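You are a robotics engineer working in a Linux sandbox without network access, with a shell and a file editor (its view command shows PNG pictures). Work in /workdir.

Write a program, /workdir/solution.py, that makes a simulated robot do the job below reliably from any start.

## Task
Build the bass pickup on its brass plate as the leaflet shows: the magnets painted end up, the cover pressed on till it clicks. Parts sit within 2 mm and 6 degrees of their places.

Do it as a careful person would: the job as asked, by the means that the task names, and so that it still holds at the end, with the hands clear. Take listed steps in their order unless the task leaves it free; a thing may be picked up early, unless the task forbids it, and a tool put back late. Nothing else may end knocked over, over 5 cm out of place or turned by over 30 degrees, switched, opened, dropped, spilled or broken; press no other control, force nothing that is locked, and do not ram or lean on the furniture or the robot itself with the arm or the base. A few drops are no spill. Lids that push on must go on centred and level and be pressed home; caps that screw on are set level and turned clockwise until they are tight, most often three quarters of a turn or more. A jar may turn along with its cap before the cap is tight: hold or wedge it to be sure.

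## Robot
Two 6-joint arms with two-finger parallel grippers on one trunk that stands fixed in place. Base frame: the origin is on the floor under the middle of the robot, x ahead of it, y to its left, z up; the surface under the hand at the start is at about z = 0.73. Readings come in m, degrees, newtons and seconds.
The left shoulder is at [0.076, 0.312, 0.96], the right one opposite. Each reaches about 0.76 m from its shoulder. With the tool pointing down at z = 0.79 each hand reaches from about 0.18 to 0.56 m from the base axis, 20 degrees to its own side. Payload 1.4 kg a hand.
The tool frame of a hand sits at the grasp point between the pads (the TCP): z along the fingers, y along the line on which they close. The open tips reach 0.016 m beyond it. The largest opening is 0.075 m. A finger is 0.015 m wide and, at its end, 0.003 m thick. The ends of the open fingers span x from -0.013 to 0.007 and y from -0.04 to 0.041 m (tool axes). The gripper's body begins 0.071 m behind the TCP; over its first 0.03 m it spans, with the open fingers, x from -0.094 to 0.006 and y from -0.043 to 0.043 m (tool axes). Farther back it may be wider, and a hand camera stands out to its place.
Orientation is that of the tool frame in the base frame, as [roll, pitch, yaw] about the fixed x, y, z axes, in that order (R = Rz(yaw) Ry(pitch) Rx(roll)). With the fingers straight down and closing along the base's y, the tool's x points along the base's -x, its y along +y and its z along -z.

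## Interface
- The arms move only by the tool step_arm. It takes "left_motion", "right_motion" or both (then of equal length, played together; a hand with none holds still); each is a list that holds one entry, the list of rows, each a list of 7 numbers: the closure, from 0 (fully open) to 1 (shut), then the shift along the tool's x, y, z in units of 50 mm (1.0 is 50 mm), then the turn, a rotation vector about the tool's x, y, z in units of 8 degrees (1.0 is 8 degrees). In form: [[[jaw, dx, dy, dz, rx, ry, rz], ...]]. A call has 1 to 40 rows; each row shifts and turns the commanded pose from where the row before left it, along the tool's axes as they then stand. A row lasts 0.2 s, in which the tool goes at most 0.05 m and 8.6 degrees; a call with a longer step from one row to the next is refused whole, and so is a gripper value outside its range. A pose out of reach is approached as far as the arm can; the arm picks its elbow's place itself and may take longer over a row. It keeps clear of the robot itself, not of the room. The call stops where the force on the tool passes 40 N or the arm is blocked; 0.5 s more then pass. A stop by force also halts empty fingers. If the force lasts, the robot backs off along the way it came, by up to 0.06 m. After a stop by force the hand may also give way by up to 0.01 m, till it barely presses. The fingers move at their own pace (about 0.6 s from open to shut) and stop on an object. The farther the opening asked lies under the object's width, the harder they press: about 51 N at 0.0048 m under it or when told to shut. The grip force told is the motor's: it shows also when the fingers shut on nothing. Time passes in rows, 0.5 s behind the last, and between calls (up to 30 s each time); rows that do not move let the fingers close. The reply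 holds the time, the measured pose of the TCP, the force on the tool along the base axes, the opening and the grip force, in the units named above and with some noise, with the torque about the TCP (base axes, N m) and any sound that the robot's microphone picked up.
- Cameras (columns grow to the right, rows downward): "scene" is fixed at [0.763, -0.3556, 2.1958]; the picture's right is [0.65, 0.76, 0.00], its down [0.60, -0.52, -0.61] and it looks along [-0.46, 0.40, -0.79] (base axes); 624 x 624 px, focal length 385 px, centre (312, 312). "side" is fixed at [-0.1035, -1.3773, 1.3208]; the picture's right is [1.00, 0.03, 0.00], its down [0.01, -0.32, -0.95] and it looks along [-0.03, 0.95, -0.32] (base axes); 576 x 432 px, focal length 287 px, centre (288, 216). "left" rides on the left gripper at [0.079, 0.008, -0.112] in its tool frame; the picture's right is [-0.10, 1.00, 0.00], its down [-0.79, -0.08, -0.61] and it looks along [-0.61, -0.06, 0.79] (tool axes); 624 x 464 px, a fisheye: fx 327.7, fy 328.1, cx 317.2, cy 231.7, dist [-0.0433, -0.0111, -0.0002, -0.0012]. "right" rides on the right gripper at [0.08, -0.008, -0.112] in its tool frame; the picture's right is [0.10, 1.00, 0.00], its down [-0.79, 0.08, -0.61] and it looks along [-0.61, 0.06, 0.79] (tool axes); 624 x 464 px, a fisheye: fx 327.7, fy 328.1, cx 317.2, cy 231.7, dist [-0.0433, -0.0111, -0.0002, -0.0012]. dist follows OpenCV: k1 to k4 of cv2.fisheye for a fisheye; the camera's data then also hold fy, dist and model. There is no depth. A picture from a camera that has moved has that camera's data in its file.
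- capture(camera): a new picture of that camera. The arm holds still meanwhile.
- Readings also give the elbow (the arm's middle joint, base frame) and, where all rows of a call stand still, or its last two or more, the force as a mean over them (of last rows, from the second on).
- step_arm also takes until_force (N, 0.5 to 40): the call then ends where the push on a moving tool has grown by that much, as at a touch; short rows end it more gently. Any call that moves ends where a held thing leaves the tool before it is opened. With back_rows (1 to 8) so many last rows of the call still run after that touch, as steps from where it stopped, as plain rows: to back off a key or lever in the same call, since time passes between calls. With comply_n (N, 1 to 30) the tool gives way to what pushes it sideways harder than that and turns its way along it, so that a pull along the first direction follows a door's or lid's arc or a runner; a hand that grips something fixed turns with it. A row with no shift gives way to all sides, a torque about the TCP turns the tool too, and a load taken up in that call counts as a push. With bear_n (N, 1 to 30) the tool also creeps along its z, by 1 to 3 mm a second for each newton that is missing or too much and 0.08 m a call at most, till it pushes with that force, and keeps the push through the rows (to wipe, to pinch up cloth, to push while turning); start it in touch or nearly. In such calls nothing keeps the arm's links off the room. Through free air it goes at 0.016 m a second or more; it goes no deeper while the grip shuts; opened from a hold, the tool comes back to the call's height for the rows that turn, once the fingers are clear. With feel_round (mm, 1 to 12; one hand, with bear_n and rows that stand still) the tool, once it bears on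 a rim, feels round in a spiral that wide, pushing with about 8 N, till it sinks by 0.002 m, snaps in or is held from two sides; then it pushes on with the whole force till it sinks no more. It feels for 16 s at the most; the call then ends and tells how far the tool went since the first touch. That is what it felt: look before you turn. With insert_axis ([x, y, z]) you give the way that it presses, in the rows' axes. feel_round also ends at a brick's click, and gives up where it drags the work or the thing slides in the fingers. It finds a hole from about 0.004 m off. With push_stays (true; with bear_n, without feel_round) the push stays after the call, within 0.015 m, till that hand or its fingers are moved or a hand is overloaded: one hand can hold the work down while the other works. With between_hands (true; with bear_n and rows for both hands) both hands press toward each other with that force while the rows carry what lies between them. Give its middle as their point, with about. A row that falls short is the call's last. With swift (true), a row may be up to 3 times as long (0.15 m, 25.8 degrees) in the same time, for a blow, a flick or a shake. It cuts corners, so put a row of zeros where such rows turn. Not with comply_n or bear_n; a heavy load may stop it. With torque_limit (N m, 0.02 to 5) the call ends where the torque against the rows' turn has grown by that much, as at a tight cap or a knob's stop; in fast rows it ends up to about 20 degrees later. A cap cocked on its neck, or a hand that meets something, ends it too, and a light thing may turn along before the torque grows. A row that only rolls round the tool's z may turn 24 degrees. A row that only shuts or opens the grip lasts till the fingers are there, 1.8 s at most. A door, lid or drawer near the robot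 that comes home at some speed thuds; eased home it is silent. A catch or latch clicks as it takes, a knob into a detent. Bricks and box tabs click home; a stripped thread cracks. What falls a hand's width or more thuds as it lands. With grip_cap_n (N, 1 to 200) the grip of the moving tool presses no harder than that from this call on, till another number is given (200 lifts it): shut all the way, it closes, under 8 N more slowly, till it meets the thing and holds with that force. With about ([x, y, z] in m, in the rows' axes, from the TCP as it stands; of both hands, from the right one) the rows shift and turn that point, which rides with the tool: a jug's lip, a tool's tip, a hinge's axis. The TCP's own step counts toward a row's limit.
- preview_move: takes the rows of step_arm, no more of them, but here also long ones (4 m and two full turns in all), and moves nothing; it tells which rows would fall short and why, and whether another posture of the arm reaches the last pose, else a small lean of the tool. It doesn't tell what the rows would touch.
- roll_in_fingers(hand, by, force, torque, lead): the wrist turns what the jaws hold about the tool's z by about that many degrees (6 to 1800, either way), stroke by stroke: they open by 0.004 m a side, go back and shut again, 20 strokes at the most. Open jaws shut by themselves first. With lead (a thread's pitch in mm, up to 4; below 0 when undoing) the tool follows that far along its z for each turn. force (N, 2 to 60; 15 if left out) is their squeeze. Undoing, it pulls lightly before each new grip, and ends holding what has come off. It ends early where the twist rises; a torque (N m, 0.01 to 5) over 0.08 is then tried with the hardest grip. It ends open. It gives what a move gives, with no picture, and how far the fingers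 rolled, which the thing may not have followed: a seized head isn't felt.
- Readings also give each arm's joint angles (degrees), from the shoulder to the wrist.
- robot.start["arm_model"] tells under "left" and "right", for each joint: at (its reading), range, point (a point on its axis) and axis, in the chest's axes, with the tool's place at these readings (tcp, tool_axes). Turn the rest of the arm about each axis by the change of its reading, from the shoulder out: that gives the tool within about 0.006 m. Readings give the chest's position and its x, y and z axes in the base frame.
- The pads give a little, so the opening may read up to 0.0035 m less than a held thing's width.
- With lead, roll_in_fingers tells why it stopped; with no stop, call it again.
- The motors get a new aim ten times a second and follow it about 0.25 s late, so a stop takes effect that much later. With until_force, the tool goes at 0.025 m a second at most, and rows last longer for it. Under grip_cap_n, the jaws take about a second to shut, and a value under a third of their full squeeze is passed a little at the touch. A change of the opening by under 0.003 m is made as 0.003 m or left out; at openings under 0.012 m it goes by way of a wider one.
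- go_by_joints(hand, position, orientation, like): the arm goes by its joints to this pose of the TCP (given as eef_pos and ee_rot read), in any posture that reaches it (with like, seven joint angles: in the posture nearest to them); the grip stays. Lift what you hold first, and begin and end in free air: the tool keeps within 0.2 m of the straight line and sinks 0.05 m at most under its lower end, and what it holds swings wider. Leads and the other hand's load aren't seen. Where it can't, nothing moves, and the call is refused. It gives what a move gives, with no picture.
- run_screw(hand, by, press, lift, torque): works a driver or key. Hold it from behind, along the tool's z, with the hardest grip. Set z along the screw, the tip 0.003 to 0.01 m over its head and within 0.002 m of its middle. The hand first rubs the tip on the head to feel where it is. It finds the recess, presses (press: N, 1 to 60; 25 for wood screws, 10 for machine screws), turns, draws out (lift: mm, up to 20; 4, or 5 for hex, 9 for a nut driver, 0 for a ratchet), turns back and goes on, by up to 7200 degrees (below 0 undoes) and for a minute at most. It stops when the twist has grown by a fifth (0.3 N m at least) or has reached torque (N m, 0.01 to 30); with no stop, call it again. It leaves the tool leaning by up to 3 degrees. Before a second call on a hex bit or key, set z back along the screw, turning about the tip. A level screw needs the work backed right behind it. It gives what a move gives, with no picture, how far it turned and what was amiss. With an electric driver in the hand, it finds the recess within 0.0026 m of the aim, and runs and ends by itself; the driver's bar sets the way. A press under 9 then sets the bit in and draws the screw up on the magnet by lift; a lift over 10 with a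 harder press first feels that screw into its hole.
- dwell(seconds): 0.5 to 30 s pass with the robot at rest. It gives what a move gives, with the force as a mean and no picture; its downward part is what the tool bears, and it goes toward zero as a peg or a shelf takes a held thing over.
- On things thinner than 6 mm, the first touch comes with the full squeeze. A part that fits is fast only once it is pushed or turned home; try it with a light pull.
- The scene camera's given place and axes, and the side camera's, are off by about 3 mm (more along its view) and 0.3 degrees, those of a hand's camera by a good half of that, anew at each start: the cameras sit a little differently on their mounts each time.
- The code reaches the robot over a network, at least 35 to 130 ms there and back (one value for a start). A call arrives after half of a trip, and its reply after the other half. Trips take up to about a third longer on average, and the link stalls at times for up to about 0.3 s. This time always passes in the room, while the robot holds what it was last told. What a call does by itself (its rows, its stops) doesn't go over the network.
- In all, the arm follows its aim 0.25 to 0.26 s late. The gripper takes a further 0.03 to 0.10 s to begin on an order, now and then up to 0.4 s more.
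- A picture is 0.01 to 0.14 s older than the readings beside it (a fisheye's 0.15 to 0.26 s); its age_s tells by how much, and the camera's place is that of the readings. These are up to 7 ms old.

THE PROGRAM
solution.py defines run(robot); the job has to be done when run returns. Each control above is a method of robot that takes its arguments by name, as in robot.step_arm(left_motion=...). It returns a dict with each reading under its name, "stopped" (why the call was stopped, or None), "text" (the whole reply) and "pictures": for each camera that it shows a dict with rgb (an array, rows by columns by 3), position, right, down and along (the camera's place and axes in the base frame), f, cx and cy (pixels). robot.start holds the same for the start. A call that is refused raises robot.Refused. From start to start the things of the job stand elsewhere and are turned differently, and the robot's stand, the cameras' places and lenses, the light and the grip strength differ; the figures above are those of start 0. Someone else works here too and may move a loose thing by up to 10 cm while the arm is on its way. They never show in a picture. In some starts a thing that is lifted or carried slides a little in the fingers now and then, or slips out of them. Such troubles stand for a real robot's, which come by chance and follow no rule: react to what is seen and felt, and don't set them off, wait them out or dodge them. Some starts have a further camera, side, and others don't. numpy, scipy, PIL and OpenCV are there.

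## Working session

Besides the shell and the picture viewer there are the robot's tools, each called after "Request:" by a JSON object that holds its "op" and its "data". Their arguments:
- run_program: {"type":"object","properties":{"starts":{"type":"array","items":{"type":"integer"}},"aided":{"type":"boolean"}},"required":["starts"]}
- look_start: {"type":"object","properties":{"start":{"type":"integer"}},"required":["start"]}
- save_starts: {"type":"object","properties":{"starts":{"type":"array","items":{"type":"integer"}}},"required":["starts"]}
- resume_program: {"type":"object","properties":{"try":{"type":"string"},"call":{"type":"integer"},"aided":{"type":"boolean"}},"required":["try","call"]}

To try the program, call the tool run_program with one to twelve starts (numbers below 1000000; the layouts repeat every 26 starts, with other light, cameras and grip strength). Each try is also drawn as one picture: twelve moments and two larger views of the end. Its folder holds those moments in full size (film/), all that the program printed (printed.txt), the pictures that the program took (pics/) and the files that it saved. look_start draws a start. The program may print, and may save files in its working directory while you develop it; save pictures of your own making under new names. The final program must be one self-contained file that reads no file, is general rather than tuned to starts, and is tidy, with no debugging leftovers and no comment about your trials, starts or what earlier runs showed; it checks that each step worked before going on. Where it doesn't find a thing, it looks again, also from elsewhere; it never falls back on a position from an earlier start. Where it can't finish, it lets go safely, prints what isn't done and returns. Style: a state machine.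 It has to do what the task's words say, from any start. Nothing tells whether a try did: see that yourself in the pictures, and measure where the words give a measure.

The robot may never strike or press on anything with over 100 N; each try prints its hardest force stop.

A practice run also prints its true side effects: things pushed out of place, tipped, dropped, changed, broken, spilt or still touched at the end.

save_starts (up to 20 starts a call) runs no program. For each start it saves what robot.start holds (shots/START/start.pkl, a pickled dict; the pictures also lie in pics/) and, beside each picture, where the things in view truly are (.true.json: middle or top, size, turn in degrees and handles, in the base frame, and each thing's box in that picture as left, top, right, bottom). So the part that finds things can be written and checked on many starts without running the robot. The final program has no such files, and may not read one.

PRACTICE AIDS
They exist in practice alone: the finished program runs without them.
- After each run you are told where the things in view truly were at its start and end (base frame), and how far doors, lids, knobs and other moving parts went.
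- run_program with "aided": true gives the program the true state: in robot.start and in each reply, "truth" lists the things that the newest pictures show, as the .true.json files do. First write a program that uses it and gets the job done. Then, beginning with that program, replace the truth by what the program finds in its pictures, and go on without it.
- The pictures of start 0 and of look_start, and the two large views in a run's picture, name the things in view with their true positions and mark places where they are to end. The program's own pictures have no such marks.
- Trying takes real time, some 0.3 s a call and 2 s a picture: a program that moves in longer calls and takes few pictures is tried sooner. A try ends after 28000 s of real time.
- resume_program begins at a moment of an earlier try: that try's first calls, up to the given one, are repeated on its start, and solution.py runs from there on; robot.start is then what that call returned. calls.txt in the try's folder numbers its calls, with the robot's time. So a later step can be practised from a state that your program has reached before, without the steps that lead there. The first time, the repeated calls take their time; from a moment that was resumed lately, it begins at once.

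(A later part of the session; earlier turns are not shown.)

```bash
cd /workdir && cat src/g_job.py
```

```text
CARRY_HEIGHT = 32.0
SQUEEZES = {"coil": 20, "cover": 22, "red": 40, "blue": 40}
PRESS_FORCES = {"coil": (7,), "cover": (12, 20, 28, 36), "red": (3,), "blue": (3,)}
STIR_FORCES = (0.5, 0.9, 1.4)
OVERVIEWS = [(430, 110, 940, 15), (400, 40, 960, 25), (440, 200, 950, 10), (380, 150, 980, 30)]
SEARCH_POINTS = [(0, -190), (90, -170), (-90, -170), (90, 0), (90, 150), (-90, 150), (-90, 0), (0, 130), (0, 0),
                 (0, -290), (0, 270), (-170, -200), (-170, 0), (-170, 200), (130, -280), (130, 260)]
PATIENCE = 8


def is_on_pins(beside, above):
    """Whether a held coil, this far from its seat, has the pins' tips in its holes."""
    return beside < 2.5 and above < 4.75 or beside < 1.1 and above < 5.5


def between_pads(in_hand, hold):
    """The nearest pose of a part in the hand that the flat pads allow."""
    across = in_hand[:3, :3] @ hold[:3, 1]
    squared = displaced(in_hand, np.r_[0, 0, 0, np.degrees(np.cross(across, Y))])
    squared[1, 3] = 0
    return squared


class Job:
    """The state machine. Each state is a method that returns the next state; a Setback leads to recover."""

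    def __init__(self, robot):
        self.robot = robot
        self.arms = [Arm(robot, side) for side in ("right", "left")]
        self.bench = Bench()
        self.planner = Planner(self.arms, self.bench)
        self.working = self.move = self.proud = self.trouble = None
        self.board_known = self.clicked = False
        self.setbacks = self.most_seated = 0
        self.inspections_left = 3

    def run(self):
        state = self.get_ready
        while state:
            state = self.step(state)

    def step(self, state):
        try:
            return state()
        except (Setback, self.robot.Refused, np.linalg.LinAlgError) as trouble:
            self.trouble = trouble
            self.setbacks += 1
            if state == self.finish:
                return self.report
            return self.recover if self.setbacks <= PATIENCE else self.finish

    # Moves that several states share.

    def use(self, arm):
        if self.working not in (None, arm):
            self.park(self.working)
        self.working = arm

    def rise(self, arm, height=CARRY_HEIGHT):
        """Lifts the hand and its load to this height, drawing in where straight up is out of reach."""
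        for _ in range(3):
            points = hand_points(arm.pose, arm.opening)
            if arm.load:
                points = np.vstack([points, place(arm.pose @ arm.load_in_hand, arm.load.outline)])
            lift = height - points[:, 2].min()
            if lift < 4:
                return
            outward = arm.outward_at(arm.pose)
            poses = [frame((lift + 3) * (Z + slant * outward)) @ arm.pose for slant in (0, -0.4, 0.4, -1)]
            arm.go(next((pose for pose in poses if arm.slack(pose) > 0), poses[0]), pace=10)

    def park(self, arm):
        self.rise(arm, 40)
        arm.swing_to(frame((280, arm.flank * 340, 890), hand_axes(0, -10)), self.bench.leaflet)
        self.working = None

    def travel(self, arm, pose):
        self.use(arm)
        self.rise(arm)
        arm.swing_to(arm.reading_for(pose), self.bench.leaflet)

    def look(self, arm, at_pickup=False):
        """Looks, and checks that the load is still held and the board in its place."""
        for _ in range(2):
            view = self.bench.look(arm)
            if arm.load and not arm.grips(arm.load):
                raise Setback(f"the {arm.load.kind} part slipped out")
            if view.located or not (at_pickup or view.misses_board):
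                return view
        self.board_known = False
        raise Setback("the board isn't where it was")

    def look_from(self, arm, pose):
        self.travel(arm, pose)
        arm.set_opening(FULL_OPENING)
        return self.look(arm)

    def rehearse(self, arm, pose, at_pickup=True):
        """Descends to a pose in free air and looks, to learn what the next descent has to allow for."""
        arm.descend(pose, 10)
        view = self.look(arm, at_pickup)
        arm.note_lead()
        return view

    def touch(self, at_pickup):
        """Puts the shut fingertips on the part, and gives the tool's pose there."""
        arm, part, hold = self.move.arm, self.move.part, self.move.hold
        self.travel(arm, raised(part.pose @ hold, 30))
        arm.set_opening(0, grip_cap_n=10)
        self.look(arm, at_pickup)
        self.rehearse(arm, raised(part.pose @ hold, 10), at_pickup)
        arm.descend(part.pose @ hold, 14)
        return part.pose @ hold

    def held_at(self, height, lean=(0, 0, 0), shift=(0, 0, 0)):
        """The tool's pose with the load this high above its goal, tipped about the middle of its foot, and shifted."""
        move = self.move
        goal = move.part.spun(raised(self.bench.pose_of(move.goal), height), move.spin)
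        foot = goal[:3, 3] - move.part.size[2] * Z
        return frame(shift) @ turned_about(goal @ inv(move.arm.load_in_hand), foot, from_rotvec(lean))

    def load_offset(self):
        self.look(self.move.arm, at_pickup=True)
        return self.bench.offset(self.move.part, self.move.goal)

    # The states.

    def get_ready(self):
        for arm in self.arms:
            arm.swing_to(frame((280, arm.flank * 340, 890), hand_axes(0, -10)))
        for arm in self.arms:
            if not arm.calibrate_camera():
                arm.swing_to(frame((380, arm.flank * 240, 900), hand_axes(0, 0)))
                arm.calibrate_camera()
        return self.find_kit

    def find_kit(self):
        """Finds the board with each hand's camera, and whatever else shows from there."""
        bench, world, leaflet = self.bench, None, np.inf
        loads = [arm.load for arm in self.arms]
        bench.parts = [part for part in bench.parts if part.seat or part.kind in MAGNETS or part in loads]
        for arm in sorted(self.arms, key=lambda arm: bool(arm.load)):
            self.use(arm)
            for x, y, z, pitch in OVERVIEWS:
                arm.swing_to(frame((x, arm.flank * y, z), hand_axes(0, pitch)))
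                view = View(arm.picture(), arm.reading @ arm.mount)
                view.hide_gripper(arm.reading, arm.opening)
                if arm.load:
                    view.cover_up(view.blind, place(arm.reading @ arm.load_in_hand, arm.load.outline), 4)
                fit = find_board(view)
                if fit:
                    break
            else:
                raise Setback("the kit's board doesn't show")
            world = flat(*fit.pose[:2, 3], BOARD_TOP_IN_BASE, yaw_of(fit.pose)) if world is None else world
            view.pose = inv(fit.pose) @ view.pose
            arm.start_afresh(world)
            arm.saw_itself_at(view.pose @ inv(arm.mount), 1.0)
            bench.search(view)
            bench.leaflet = leaflet = min(leaflet, leaflet_foot(view, bench.mask(view)) or np.inf)
        self.board_known = True
        return self.choose

    def survey(self):
        """Looks for missing parts, first where one was last seen."""
        last = self.bench.last_loss
        points = SEARCH_POINTS if last is None else [last] + sorted(SEARCH_POINTS, key=lambda p: norm(p - last))
        for x, y in points:
            point, eyes, patches = np.array([x, y, 10.0]), [], []
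            while not eyes or patches and len(eyes) < 4:
                arm, pose = self.planner.viewpoint(point, 80, shunned=eyes)
                if not arm:
                    break
                view = self.look_from(arm, pose)
                eyes.append(view.pose[:3, 3])
                if view.located:
                    self.bench.search(view)
                    patches += self.bench.search_for_strays(view, patches)
                if not self.bench.missing():
                    return self.choose
                point = patches[-1].point if patches else point
        self.setbacks += 2
        raise Setback("not found: " + ", ".join(self.bench.missing()))

    def choose(self):
        """Picks the next step of the leaflet."""
        free = [seat for seat in SEATS if not self.bench.taker_of(seat)]
        if len(SEATS) - len(free) > self.most_seated:
            self.most_seated, self.setbacks, self.planner.failures = len(SEATS) - len(free), 0, []
        if self.clicked or self.setbacks > PATIENCE:
            return self.finish
        if not self.board_known:
            return self.find_kit
        if self.working and self.working.load:
            return self.place_anew
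        if self.proud or not free:
            return self.press
        if self.bench.missing():
            return self.survey
        if free[0].kind == "cover" and self.inspections_left:
            return self.inspect
        self.move = self.planner.plan_for(free[0])
        if not self.move:
            for part in [part for part in self.bench.parts if part.kind == free[0].kind and not part.seat]:
                self.bench.forget(part)
            raise Setback(f"no way to take the {free[0].kind} part")
        return self.drag if self.move.goal is None else self.approach

    def drag(self):
        """Draws a part along under the fingertips, after which it has to be found again."""
        arm, part, way = self.move.arm, self.move.part, self.move.way
        tool = self.touch(at_pickup=False)
        self.bench.forget(part)
        self.planner.failures.append(self.move)
        self.setbacks += 1
        arm.aim_at(arm.aim_for(tool, -2 * Z), arm.aim_for(frame(way) @ tool, way / norm(way) - 2 * Z), pace=3)
        self.rise(arm)
        return self.choose

    def approach(self):
        """Comes down over the part, and plans anew if it doesn't lie as expected."""
        move = self.move
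        arm, part, planned = move.arm, move.part, move.part.pose
        self.travel(arm, raised(part.pose @ move.pick, HOVER))
        arm.set_opening(move.opening)
        for close in (False, True):
            view = self.rehearse(arm, self.over_part(), at_pickup=False) if close else self.look(arm)
            if part.round and view.located:
                self.bench.confirm_standing(view, part)
            change = difference(part.pose, planned)
            hemmed_in = self.bench.gap_to(hand_points(part.pose @ move.pick, move.opening), but=part) < -0.5
            if part not in self.bench.parts or norm(change[:3]) > 6 or norm(change[3:]) > 6 or hemmed_in:
                self.setbacks += 0.5
                self.bench.search(view)
                return self.choose
        return self.surround

    def over_part(self):
        """The pose straight over the pick at which the fingers are just clear of the part and its neighbours."""
        pick = self.move.part.pose @ self.move.pick
        lift = depth_of(self.move.hold) + 6
        while lift < HOVER - 15 and self.bench.gap_to(hand_points(raised(pick, lift), self.move.opening)) < 5:
            lift += 2
        return raised(pick, lift)

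    def surround(self):
        """Brings the open fingers down on either side of the part."""
        move = self.move
        arm, part = move.arm, move.part
        for _ in range(4):
            pick = raised(part.pose @ move.pick, 1.2)
            arm.descend(pick, (self.over_part() - pick)[2, 3] + 2)
            self.look(arm)
            miss = difference(arm.pose @ frame(GRIP_POINT), part.pose @ move.pick @ frame(GRIP_POINT))
            if part not in self.bench.parts or norm(miss[:2]) > 7:
                break
            if norm(miss[:2]) < 2.0 and miss[2] < 4.5:
                return self.grasp
            self.rehearse(arm, self.over_part(), at_pickup=False)
        raise Setback(f"the {part.kind} part isn't between the fingers")

    def grasp(self):
        """Shuts the fingers. The arm settles as they move, so the grip is measured and, if need be, made again."""
        move = self.move
        arm, part, depth = move.arm, move.part, depth_of(move.hold)
        leeway = 0.65 if self.planner.beside_a_coil(part, move.goal) else 1.5 if part.toppled else 2.8
        for attempt in range(9):
            least = max(depth - leeway, LEAST_GRIP + 0.25) if attempt < 3 or part.toppled else LEAST_GRIP
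            arm.set_opening(0, grip_cap_n=SQUEEZES[part.kind])
            view = self.bench.look(arm)
            in_hand = between_pads(inv(arm.pose) @ part.pose, move.hold)
            excess = depth_of(inv(in_hand)) - depth
            if part in self.bench.parts and arm.grips(part) and least - depth < excess < leeway:
                arm.load, arm.load_in_hand = part, in_hand
                self.bench.follow_load(arm, view)
                arm.go(raised(arm.pose, 14), pace=3)
                return self.carry
            missed = excess > -min(leeway, 1.5) and not arm.grips(part)
            arm.set_opening(move.opening)
            if missed or part not in self.bench.parts or abs(excess) > 8:
                break
            arm.aim_at(raised(arm.aim, 0.8 * excess), pace=3)
        if part.kind in MAGNETS:
            self.bench.forget(part)
        raise Setback(f"the grip on the {part.kind} part is amiss")

    def carry(self):
        move = self.move
        self.rise(move.arm)
        self.look(move.arm)
        self.travel(move.arm, self.held_at(CARRY_HEIGHT))
        self.look(move.arm, at_pickup=move.to_seat)
        if not move.to_seat:
            return self.set_down
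        return self.set_on_pins if move.part.kind == "coil" else self.slip_in

    def set_down(self):
        arm = self.move.arm
        self.setbacks += 0.5
        self.rehearse(arm, self.held_at(8), at_pickup=False)
        arm.descend(self.held_at(-2), 20)
        return self.release

    def set_on_pins(self):
        """Lowers a coil onto its pins. While it rests on their tops it is stirred, each time a little wider."""
        move = self.move
        arm, entry = move.arm, PIN_TOP - PLATE_TOP
        aside = -4 * np.sign(move.goal.on_plate[0, 3]) * self.planner.beside_a_coil(move.part, move.goal)
        for _ in range(4):
            self.rehearse(arm, self.held_at(entry + 3, shift=-aside * X))
            arm.descend(self.held_at(entry - 2.5), 5.5, aside)
            beside, above = self.load_offset()
            for force in STIR_FORCES:
                if beside < 4 and not is_on_pins(beside, above):
                    pushes = [force * turn(Z, angle) @ X for angle in range(0, 361, 45)] + [0]
                    arm.aim_at(*[arm.aim_for(self.held_at(entry - 1), push - 0.4 * Z) for push in pushes], pace=5)
                    beside, above = self.load_offset()
            if is_on_pins(beside, above):
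                return self.release
        raise Setback("a coil doesn't go onto its pins")

    def slip_in(self):
        """Dips the low edge of a tipped magnet or the cover below the coils' top, draws it to its stop, rights it and lowers it."""
        move = self.move
        arm, part, lean, way, entry = move.arm, move.part, move.lean, move.way, SIZES["coil"][2]
        backs, dip, enough = ((2.5, 4, 1.5, 3, 2.5), 1.5, 10.5) if part.round else ((5, 6, 4, 6, 5), 0, 4.0)
        for back in backs:
            self.rehearse(arm, self.held_at(entry + 5.5 - dip, lean, -back * way))
            arm.descend(self.held_at(entry - dip, lean, -back * way), 10)
            home = arm.aim_for(self.held_at(self.planner.drop(move, inv(arm.load_in_hand))), -0.6 * Z)
            arm.aim_at(arm.aim_for(self.held_at(entry - dip, lean, -back * way), -1.2 * Z),
                       arm.aim_for(self.held_at(entry - dip, lean), 2 * way - 1.2 * Z),
                       arm.aim_for(self.held_at(entry - 2), 2 * way - 1.5 * Z), home, pace=2.5)
            beside, above = self.load_offset()
            if beside < 4.5 and enough < above < entry - 0.7:
                arm.aim_at(raised(home, -3), pace=2)
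                beside, above = self.load_offset()
            if beside < 4.5 and above < enough:
                return self.release
            arm.go(raised(arm.pose, 16), pace=4)
        raise Setback(f"the {part.kind} part doesn't go into its seat")

    def release(self):
        move = self.move
        arm, part = move.arm, move.part
        arm.set_opening(move.release)
        arm.load = None
        part.pose, part.seen_from = self.bench.pose_of(move.goal).copy(), np.inf
        if move.to_seat and part.kind == "cover":
            part.seat = move.goal
        if part.toppled:
            self.bench.forget(part)
        arm.go(raised(arm.pose, 24), pace=5)
        view = self.look(arm)
        if move.to_seat and not part.seat:
            self.judge(view, part, move.goal)
        return self.choose

    def judge(self, view, part, seat):
        """Takes a coil or magnet as seated, or as needing a press, if this view shows it at its seat."""
        if part.kind in MAGNETS and view.located:
            self.bench.confirm_inserted(view, part, seat)
        if part not in self.bench.parts:
            raise Setback(f"the {part.kind} part doesn't show at its place")
        beside, above = self.bench.offset(part, seat)
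        if part.kind == "coil" and (beside > 2.0 or above > 7.0):
            raise Setback("a coil is off its pins")
        if above > (1.4 if part.kind == "coil" else 2.2):
            self.proud = (part, seat)
        else:
            part.seat = seat
            part.level(self.bench.pose_of(seat)[2, 3])

    def inspect(self):
        """Checks from the side that every magnet is down in its hole, before the cover hides them."""
        self.inspections_left -= 1
        arm, pose = self.planner.viewpoint(np.array([0, 0, 18.0]), 60, (20, 10, 30, 0))
        if arm:
            view = self.look_from(arm, pose)
            for magnet in [part for part in self.bench.parts if part.kind in MAGNETS]:
                seat, magnet.seat = magnet.seat, None
                self.judge(view, magnet, seat)
                if self.proud:
                    return self.choose
        self.inspections_left = 0
        return self.choose

    def press(self):
        """Presses a part that stands proud, or else the cover, with the shut fingertips: harder until it clicks."""
        part, seat = self.proud or (self.bench.taker_of(SEATS[-1]), SEATS[-1])
        self.move = self.planner.plan_touch(part)[1]
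        if not self.move:
            raise Setback(f"no way to press the {part.kind} part")
        arm, tool = self.move.arm, self.touch(at_pickup=True)
        resting, arm.heard_click = arm.aim, False
        try:
            for aim in [arm.aim_for(tool, -force * Z) for force in PRESS_FORCES[part.kind]]:
                if not arm.heard_click:
                    arm.aim_at(aim, aim, aim, pace=8)
        finally:
            self.clicked = part.kind == "cover" and arm.heard_click
        arm.aim_at(resting, raised(resting, 34), pace=8)
        if part.kind == "cover":
            if not self.clicked:
                raise Setback("the cover hasn't clicked")
            return self.choose
        arm.set_opening(60)
        self.proud = None
        self.judge(self.look(arm), part, seat)
        if self.proud:
            self.proud = None
            raise Setback(f"the {part.kind} part isn't home")
        return self.choose

    def recover(self):
        """Gets clear after a setback, and notes the posture that failed."""
        arm = self.working
        if self.move and self.move not in self.planner.failures:
            self.planner.failures.append(self.move)
        if arm and arm.load and not arm.grips(arm.load):
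            self.bench.forget(arm.load)
            self.bench.last_loss, arm.load = arm.pose[:2, 3], None
        if arm and (self.board_known or self.bench.parts):
            self.rise(arm)
        return self.choose

    def place_anew(self):
        """Takes a part that is still in the hand on to its goal or, after repeated failures, to a free spot."""
        move = self.move
        self.look(move.arm)
        move.hold = inv(move.arm.load_in_hand)
        spots = list(self.planner.free_spots(move.part))
        for goal in [move.goal, *spots] if self.setbacks < 3 else [*spots, move.goal]:
            self.move = Move(move.arm, move.part, goal, move.pitch, move.hold)
            if self.planner.plan_placing(self.move) < np.inf:
                return self.carry
        return self.finish

    def finish(self):
        """Puts down what is still held, and takes the hands away."""
        arm = self.working
        if arm and arm.load:
            outline = place(arm.pose @ arm.load_in_hand, arm.load.outline)
            arm.go(raised(arm.pose, -self.bench.gap_to(outline, but=arm.load)), pace=3)
            arm.set_opening(arm.opening + 10)
            arm.load = None
        if arm:
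            self.park(arm)
        return self.report

    def report(self):
        free = [seat.kind for seat in SEATS if not self.bench.taker_of(seat)]
        undone = [f"{free.count(kind)} of {WANTED[kind]} {kind} parts not in place" for kind in dict.fromkeys(free)]
        if self.clicked:
            print("The pickup is built, and its cover has clicked.")
        else:
            print(f"Not done: {'; '.join(undone) or 'the cover is on but not pressed home'} ({self.trouble}).")


def run(robot):
    Job(robot).run()
```

```bash
cd /workdir && cat src/a_geometry.py src/b_vision.py
```

```text
"""Builds the bass pickup as its leaflet shows.

The steps are: two coils onto the pins of the brass plate, four red magnets into
the inner holes, four blue ones into the outer holes, and the cover pressed on.

The arms' readings are off by degrees and millimetres, so every move that matters
is referred to a picture from the hand's own camera. Edge models of the kit board
and of the parts are fitted to each picture; that gives the true pose of the hand
and of the parts in the board's frame ("world": origin under the middle of the
plate's nest, y along the board toward the magnet rack, z up). Lengths are in
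millimetres and angles in degrees unless a name says otherwise.
"""
import itertools

import cv2
import numpy as np
from numpy.linalg import inv, norm
from scipy.spatial.transform import Rotation

# The kit.
BOARD_TOP_IN_BASE = 739.0
TABLE = -9.0
BOARD_HALF = (94.9, 210.0)
PLATE_HALF, PLATE_TOP = (25.05, 54.1), 2.6
PIN_Y, PIN_TOP = 39.0, 8.0
ROW_X, HOLE_YS = 11.25, (-28.5, -9.5, 9.5, 28.5)
RACK_X, RACK_Y, RACK_TOP = (-44.1, 44.1), (67.0, 195.3), 6.2
RACK_SLOTS = [(x, 83.0 + 32.0 * k) for x in (-24.0, 24.0) for k in range(4)]
MAGNET_RADIUS, PAINT_LENGTH = 4.6, 6.5
SIZES = {"plate": (50.1, 108.2, PLATE_TOP), "coil": (21.0, 86.0, 14.0), "cover": (49.0, 91.2, 16.0),
         "red": (9.5, 9.5, 19.5), "blue": (9.5, 9.5, 17.5)}
MAGNETS = ("red", "blue")
LEAFLET_LEAN = 18.0

# The gripper, in the tool frame. A finger's points are (x, distance behind its pad, z).
FULL_OPENING = 75.0
FINGER_FRONT = np.array([(5.8, 2.85, 16), (5.3, 5.2, 2), (7.9, 8.3, -19), (5.9, 21.7, -45)])
FINGER_BACK = np.array([(-3.5, 0, 16), (-16.9, 0, 3), (-28.4, 0.7, -10), (-50.6, 2.2, -35)])
FINGER_ROOT = np.array([(5, 26, -52), (3, 26, -72), (3, 0, -72), (-84, 0, -62), (-84, 26, -66)])
FINGER_END = np.array([(6.0, 0, 16.0), (-1.0, 0, 16.0)])
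PAD_END = np.array([(6.0, 0, 17.0), (-7.5, 0, 17.0)])
PAD_BACK = np.array([PAD_END[1], (-20, 0, 3), *FINGER_BACK[2:]])
HAND_EDGES = np.array([(x, y * side, z) for side in np.linspace(-1, 1, 9) for x, y, z in (
    (-94, 43, -71), (6, 43, -71), (-94, 48, -112), (62, 30, -96), (102, 30, -122), (-90, 45, -210), (0, 45, -210))])
GRIP_POINT = np.array([0, 0, 14.0])
JOINT_STIFFNESS = np.array([80, 80, 80, 10, 10, 10])  # N m per radian

X, Y, Z = np.eye(3)


class Setback(Exception):
    """A step didn't work."""


def turn(axis, degrees):
    """The rotation matrix about a unit axis."""
    x, y, z = axis
    k = np.array([[0, -z, y], [z, 0, -x], [-y, x, 0.0]])
    angle = np.radians(degrees)
    return np.eye(3) + np.sin(angle) * k + (1 - np.cos(angle)) * k @ k


def frame(position=(0, 0, 0), rotation=None):
    pose = np.eye(4)
    pose[:3, 3] = position
    if rotation is not None:
        pose[:3, :3] = rotation
    return pose


def flat(x, y, z, yaw=0.0):
    return frame((x, y, z), turn(Z, yaw))


def place(pose, points):
    return np.asarray(points, float) @ pose[:3, :3].T + pose[:3, 3]


def raised(pose, height):
    return frame((0, 0, height)) @ pose


def from_rotvec(degrees):
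    angle = norm(degrees)
    return turn(np.asarray(degrees) / angle, angle) if angle > 1e-12 else np.eye(3)


def to_rotvec(rotation):
    return np.degrees(Rotation.from_matrix(rotation).as_rotvec())


def turned_about(pose, point, rotation):
    return frame(point, rotation) @ frame(-np.asarray(point)) @ pose


def difference(a, b):
    """The shift and the turn about its own origin that take pose b to pose a."""
    return np.r_[a[:3, 3] - b[:3, 3], to_rotvec(a[:3, :3] @ b[:3, :3].T)]


def displaced(pose, change):
    return frame(pose[:3, 3] + change[:3], from_rotvec(change[3:]) @ pose[:3, :3])


def yaw_of(pose):
    return np.degrees(np.arctan2(-pose[0, 1], pose[1, 1]))


def tilt_of(pose):
    return np.degrees(np.arccos(np.clip(pose[2, 2], -1, 1)))


def wrapped(angle, period=360.0):
    return (angle + period / 2) % period - period / 2


def hand_axes(yaw, pitch=0.0, roll=0.0):
    """Fingers down. With yaw 0 the camera is on the robot's side; a positive pitch lowers it."""
    return turn(Z, yaw) @ turn(X, roll) @ turn(Y, -pitch) @ np.diag([-1.0, 1.0, -1.0])


def both_fingers(points, opening):
    """A finger's points in the tool frame, once for each finger."""
    one = np.asarray(points, float) + (0, opening / 2, 0)
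    return one, one * (1, -1, 1)


def box_corners(xs, ys, zs):
    return np.array(list(itertools.product(xs, ys, zs)), float)


# Edge models. A row is: point (3), direction (3), colour weights (3), drop, weight.
# The thing lies left of the direction, and is higher than its surroundings in the
# weighted colour (all weights zero: any contrast). Where a side face shows, the
# outline lies lower by the drop.
GREY = np.array([0.4, 0.45, 0.15])
REDNESS = np.array([1.0, 0.0, 0.0])
PALENESS = np.array([0.0, 0.3, 0.7])
WOODINESS = np.array([1.3, -1.3, 0.0])
WALNUT = np.array([0.0, -1.2, 0.9])
PAINTS = {"red": np.array([0.8, -1.3, 0.0]), "blue": np.array([-1.0, 0.0, 1.1])}
ANY = np.zeros(3)


def line(a, b, colour, count, drop=0.0, weight=1.0):
    a, b = np.asarray(a, float), np.asarray(b, float)
    points = a + np.outer((np.arange(count) + 0.5) / count, b - a)
    return np.hstack([points, np.tile(np.r_[(b - a) / norm(b - a), colour, drop, weight], (count, 1))])


def rectangle(xs, ys, z, colour, counts, margin=1.5, drop=0.0, weight=1.0, without=None):
    (x0, x1), (y0, y1), m = sorted(xs), sorted(ys), margin
    sides = {"-y": ((x0 + m, y0), (x1 - m, y0)), "+x": ((x1, y0 + m), (x1, y1 - m)),
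             "+y": ((x1 - m, y1), (x0 + m, y1)), "-x": ((x0, y1 - m), (x0, y0 + m))}
    return np.vstack([line((*a, z), (*b, z), colour, counts[name[1] == "x"], drop, weight)
                      for name, (a, b) in sides.items() if name != without])


def circle(x, y, z, radius, colour, count, drop=0.0, weight=1.0):
    angles = (np.arange(count) + 0.5) * 2 * np.pi / count
    c, s, zero = np.cos(angles), np.sin(angles), np.zeros(count)
    return np.hstack([np.c_[x + radius * c, y + radius * s, z + zero, -s, c, zero],
                      np.tile(np.r_[colour, drop, weight], (count, 1))])


def centred(half):
    return (-half[0], half[0]), (-half[1], half[1])


BOARD_OUTLINE = rectangle(*centred(BOARD_HALF), -4.0, WOODINESS, (24, 50), 4)
BOARD_EDGES = np.vstack(
    [rectangle(*centred(BOARD_HALF), -0.9, REDNESS, (30, 70), 4, weight=0.6),
     rectangle((-90.1, -76.05), (-65.05, 65.05), 0.0, PALENESS, (4, 30)),
     rectangle(RACK_X, RACK_Y, RACK_TOP, WALNUT, (20, 30), 3, drop=RACK_TOP, weight=0.7)]
    + [rectangle((26 * s, 33.4 * s), (-32.65, 32.65), 1.9, -REDNESS, (3, 24), drop=1.9, without=side)
       for s, side in ((1, "-x"), (-1, "+x"))]
    + [rectangle((-15.25, 15.25), (55 * s, 62.45 * s), 1.9, -REDNESS, (14, 3), drop=1.9, without=side)
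       for s, side in ((1, "-y"), (-1, "+y"))])

# A part's frame has its origin in the middle of its top face and y along its length.
PART_EDGES = {
    "plate": np.vstack([rectangle(*centred(PLATE_HALF), 0, REDNESS, (14, 30), 10)]
                       + [circle(0, y, 0, 1.4, -REDNESS, 10) for y in (-50.5, 50.5)]),
    "coil": np.vstack([rectangle(*centred((10.5, 43.0)), 0, PALENESS, (6, 24), 5, drop=0.6, weight=0.5)]
                      + [circle(0, y, 0, 5.0, -GREY, 18) for y in HOLE_YS]
                      + [circle(0, y, 0, 1.7, -GREY, 10) for y in (-PIN_Y, PIN_Y)]),
    "cover": np.vstack([rectangle(*centred((24.5, 45.65)), 0, -GREY, (16, 30), 5, drop=16.0)]
                       + [circle(x, y, 0, 5.3, ANY, 14, weight=0.8) for x in (-ROW_X, ROW_X) for y in HOLE_YS]),
    **{colour: circle(0, 0, 0, MAGNET_RADIUS, paint, 28, drop=PAINT_LENGTH) for colour, paint in PAINTS.items()}}
MAGNET_RIM = circle(0, 0, 0, MAGNET_RADIUS - 0.2, ANY, 16)[:, :3]


def finger_edges(opening):
    chain = np.vstack([FINGER_FRONT[::-1], FINGER_END[:1], FINGER_BACK])
    one, other = both_fingers(chain, opening)
    counts = (12, 10, 10, 2, 4, 8, 8, 8)
    return np.vstack([line(one[i], one[i + 1], -GREY, n) for i, n in enumerate(counts)]
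                     + [line(other[i + 1], other[i], -GREY, n) for i, n in enumerate(counts)])


class Fit:
    """A model's pose, how many of its edge points show, and how many of them the picture bears out."""

    def __init__(self, pose, shown, met):
        self.pose, self.shown, self.met = pose, shown, met
        self.share = met / max(shown, 1)


class View:
    """A picture from a hand camera. pose is the camera's pose in the frame that the models are given in."""

    def __init__(self, picture, pose):
        self.rgb = cv2.GaussianBlur(picture["rgb"].astype(np.float32), (0, 0), 0.7)
        self.focal = np.array([picture["f"], picture["fy"]])
        self.centre = np.array([picture["cx"], picture["cy"]]) - 0.5
        self.distortion = picture["dist"]
        self.pose = pose
        self.located = self.misses_board = False
        height, width = self.rgb.shape[:2]
        self.blind = np.ones((height, width), np.uint8)
        cv2.circle(self.blind, (width // 2, height // 2), int(self.focal[0]), 0, -1)
        cv2.rectangle(self.blind, (0, 0), (width - 1, height - 1), 1, 7)

    def pixels(self, points):
        local = (points - self.pose[:3, 3]) @ self.pose[:3, :3]
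        off_axis = np.hypot(local[..., 0], local[..., 1]) + 1e-9
        angle = np.minimum(np.arctan2(off_axis, local[..., 2]), 1.4)
        k, a2 = self.distortion, angle * angle
        bent = angle * (1 + a2 * (k[0] + a2 * (k[1] + a2 * (k[2] + a2 * k[3]))))
        return local[..., :2] * (bent / off_axis)[..., None] * self.focal + self.centre

    def ray(self, pixel):
        spot = np.array([[(pixel - self.centre) / self.focal]])
        ray = np.r_[cv2.fisheye.undistortPoints(spot, np.eye(3), np.array(self.distortion)).ravel(), 1]
        return self.pose[:3, :3] @ ray / norm(ray)

    def point_at(self, pixel, z):
        """The point at this height that shows at a pixel."""
        ray = self.ray(pixel)
        return self.pose[:3, 3] + ray * (z - self.pose[2, 3]) / min(ray[2], -0.01)

    def cover_up(self, mask, points, margin):
        """Marks in the mask what the hull of these points hides."""
        between = np.vstack([points + t * (points[:, None] - points) for t in (0.25, 0.5, 1.0)]).reshape(-1, 3)
        hull = cv2.convexHull(np.round(self.pixels(between)).astype(np.int32))
        cv2.fillConvexPoly(mask, hull, 1)
        cv2.polylines(mask, [hull], True, 1, 2 * margin)

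    def hide_gripper(self, tool, opening):
        tip = np.vstack([FINGER_FRONT[:3], FINGER_END, FINGER_BACK[:3]])
        root = np.vstack([FINGER_FRONT[2:], FINGER_BACK[2:], FINGER_ROOT])
        body = box_corners((-94, 3), (-48, 48), (-70, -112))
        for points in (*both_fingers(tip, opening), *both_fingers(root, opening), body):
            self.cover_up(self.blind, place(tool, points), 2)

    @staticmethod
    def is_clear(mask, pixels):
        columns = np.clip(np.round(pixels[..., 0]).astype(int), 0, mask.shape[1] - 1)
        rows = np.clip(np.round(pixels[..., 1]).astype(int), 0, mask.shape[0] - 1)
        return mask[rows, columns] == 0

    def colours(self, pixels):
        pixels = pixels.astype(np.float32)
        return cv2.remap(self.rgb, pixels[..., 0], pixels[..., 1], cv2.INTER_CUBIC)

    def plan(self, xs, ys, z, mask=None):
        """The picture laid on a level plane: colours and visibility, indexed by x and then y."""
        grid = np.stack(np.meshgrid(xs, ys, [z], indexing="ij"), -1)[:, :, 0]
        pixels = self.pixels(grid)
        return np.maximum(self.colours(pixels), 1), self.is_clear(self.blind if mask is None else mask, pixels)

    def find_edges(self, pose, edges, reach, mask):
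        """Seeks each edge point across its edge, up to reach pixels away."""
        eye = place(inv(pose), self.pose[:3, 3])
        local = edges[:, :3].copy()
        facing = (eye[0] - local[:, 0]) * edges[:, 4] - (eye[1] - local[:, 1]) * edges[:, 3] > 0
        local[:, 2] -= facing * edges[:, 9]
        points = place(pose, local)
        pixels = self.pixels(points)
        along = self.pixels(points + 0.1 * edges[:, 3:6] @ pose[:3, :3].T) - pixels
        normals = np.c_[-along[:, 1], along[:, 0]] / (norm(along, axis=1)[:, None] + 1e-9)
        step = 0.5 if reach < 9 else 1.0
        offsets = np.arange(-reach - 3 * step, reach + 3.1 * step, step)
        profile = self.colours(pixels[:, None] + offsets[:, None] * normals[:, None])
        change = profile[:, :-2] - profile[:, 2:]
        slope = np.where(edges[:, 6:9].any(1)[:, None], np.einsum("nsc,nc->ns", change, edges[:, 6:9]),
                         np.abs(change @ GREY))
        offsets = offsets[1:-1]
        peak = (slope[:, 1:-1] >= slope[:, :-2]) & (slope[:, 1:-1] > slope[:, 2:])
        merit = np.where(peak, slope[:, 1:-1], 0) * np.exp(-0.5 * (offsets[1:-1] / reach) ** 2)
        rows, best = np.arange(len(edges)), merit.argmax(1) + 1
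        before, top, after = slope[rows, best - 1], slope[rows, best], slope[rows, best + 1]
        offset = offsets[best] + step / 2 * np.clip((before - after) / np.minimum(before - 2 * top + after, -1e-6), -1, 1)
        found = pixels + normals * offset[:, None]
        shown = self.is_clear(mask, pixels)
        usable = shown & self.is_clear(mask, found) & (merit.max(1) > 2.0)
        return local, found, normals, usable * np.clip(top / 10, 0, 1) * edges[:, 10], shown

    def fit(self, pose, edges, reaches, spread, mask=None, pivot=None):
        """Moves a model onto the picture's edges.

        spread tells how far the given pose may be off: along and about the axes of the
        frame pivot (by default the model's own). The fit also allows for bright areas
        spreading into dark ones by a fraction of a pixel.
        """
        mask = self.blind if mask is None else mask
        pivot = pose if pivot is None else pivot
        within = inv(pivot) @ pose
        stiffness = np.diag(1 / np.r_[spread, 0.25] ** 2)
        bright = np.sign(edges[:, 6:9].sum(1)) * (np.abs(edges[:, 6:9].sum(1)) > 0.7)
        change = np.zeros(7)
        for reach in reaches:
            local, found, normals, weights, shown = self.find_edges(pose, edges, reach, mask)
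            for scale in (reach / 2, reach / 4, reach / 6, reach / 6):
                points = place(pose, local)
                pixels = self.pixels(points)
                misses = ((pixels - found) * normals).sum(1) + bright * change[6]
                slopes = np.stack([((self.pixels(points + 0.01 * axis) - pixels) * normals).sum(1)
                                   for axis in np.eye(3)], 1) / 0.01
                arms = points - place(pivot, change[:3])
                jacobian = np.c_[slopes @ pivot[:3, :3], np.radians(np.cross(arms, slopes)) @ pivot[:3, :3], bright]
                trust = weights ** 2 / (1 + (misses / max(scale, 0.4)) ** 2) ** 2 / max(reach / 4, 0.5) ** 2
                change -= np.linalg.solve((jacobian.T * trust) @ jacobian + stiffness,
                                          (jacobian.T * trust) @ misses + stiffness @ change)
                pose = pivot @ frame(change[:3], from_rotvec(change[3:6])) @ within
        return Fit(pose, int(shown.sum()), int(((weights > 0) & (np.abs(misses) < 0.7)).sum()))
```

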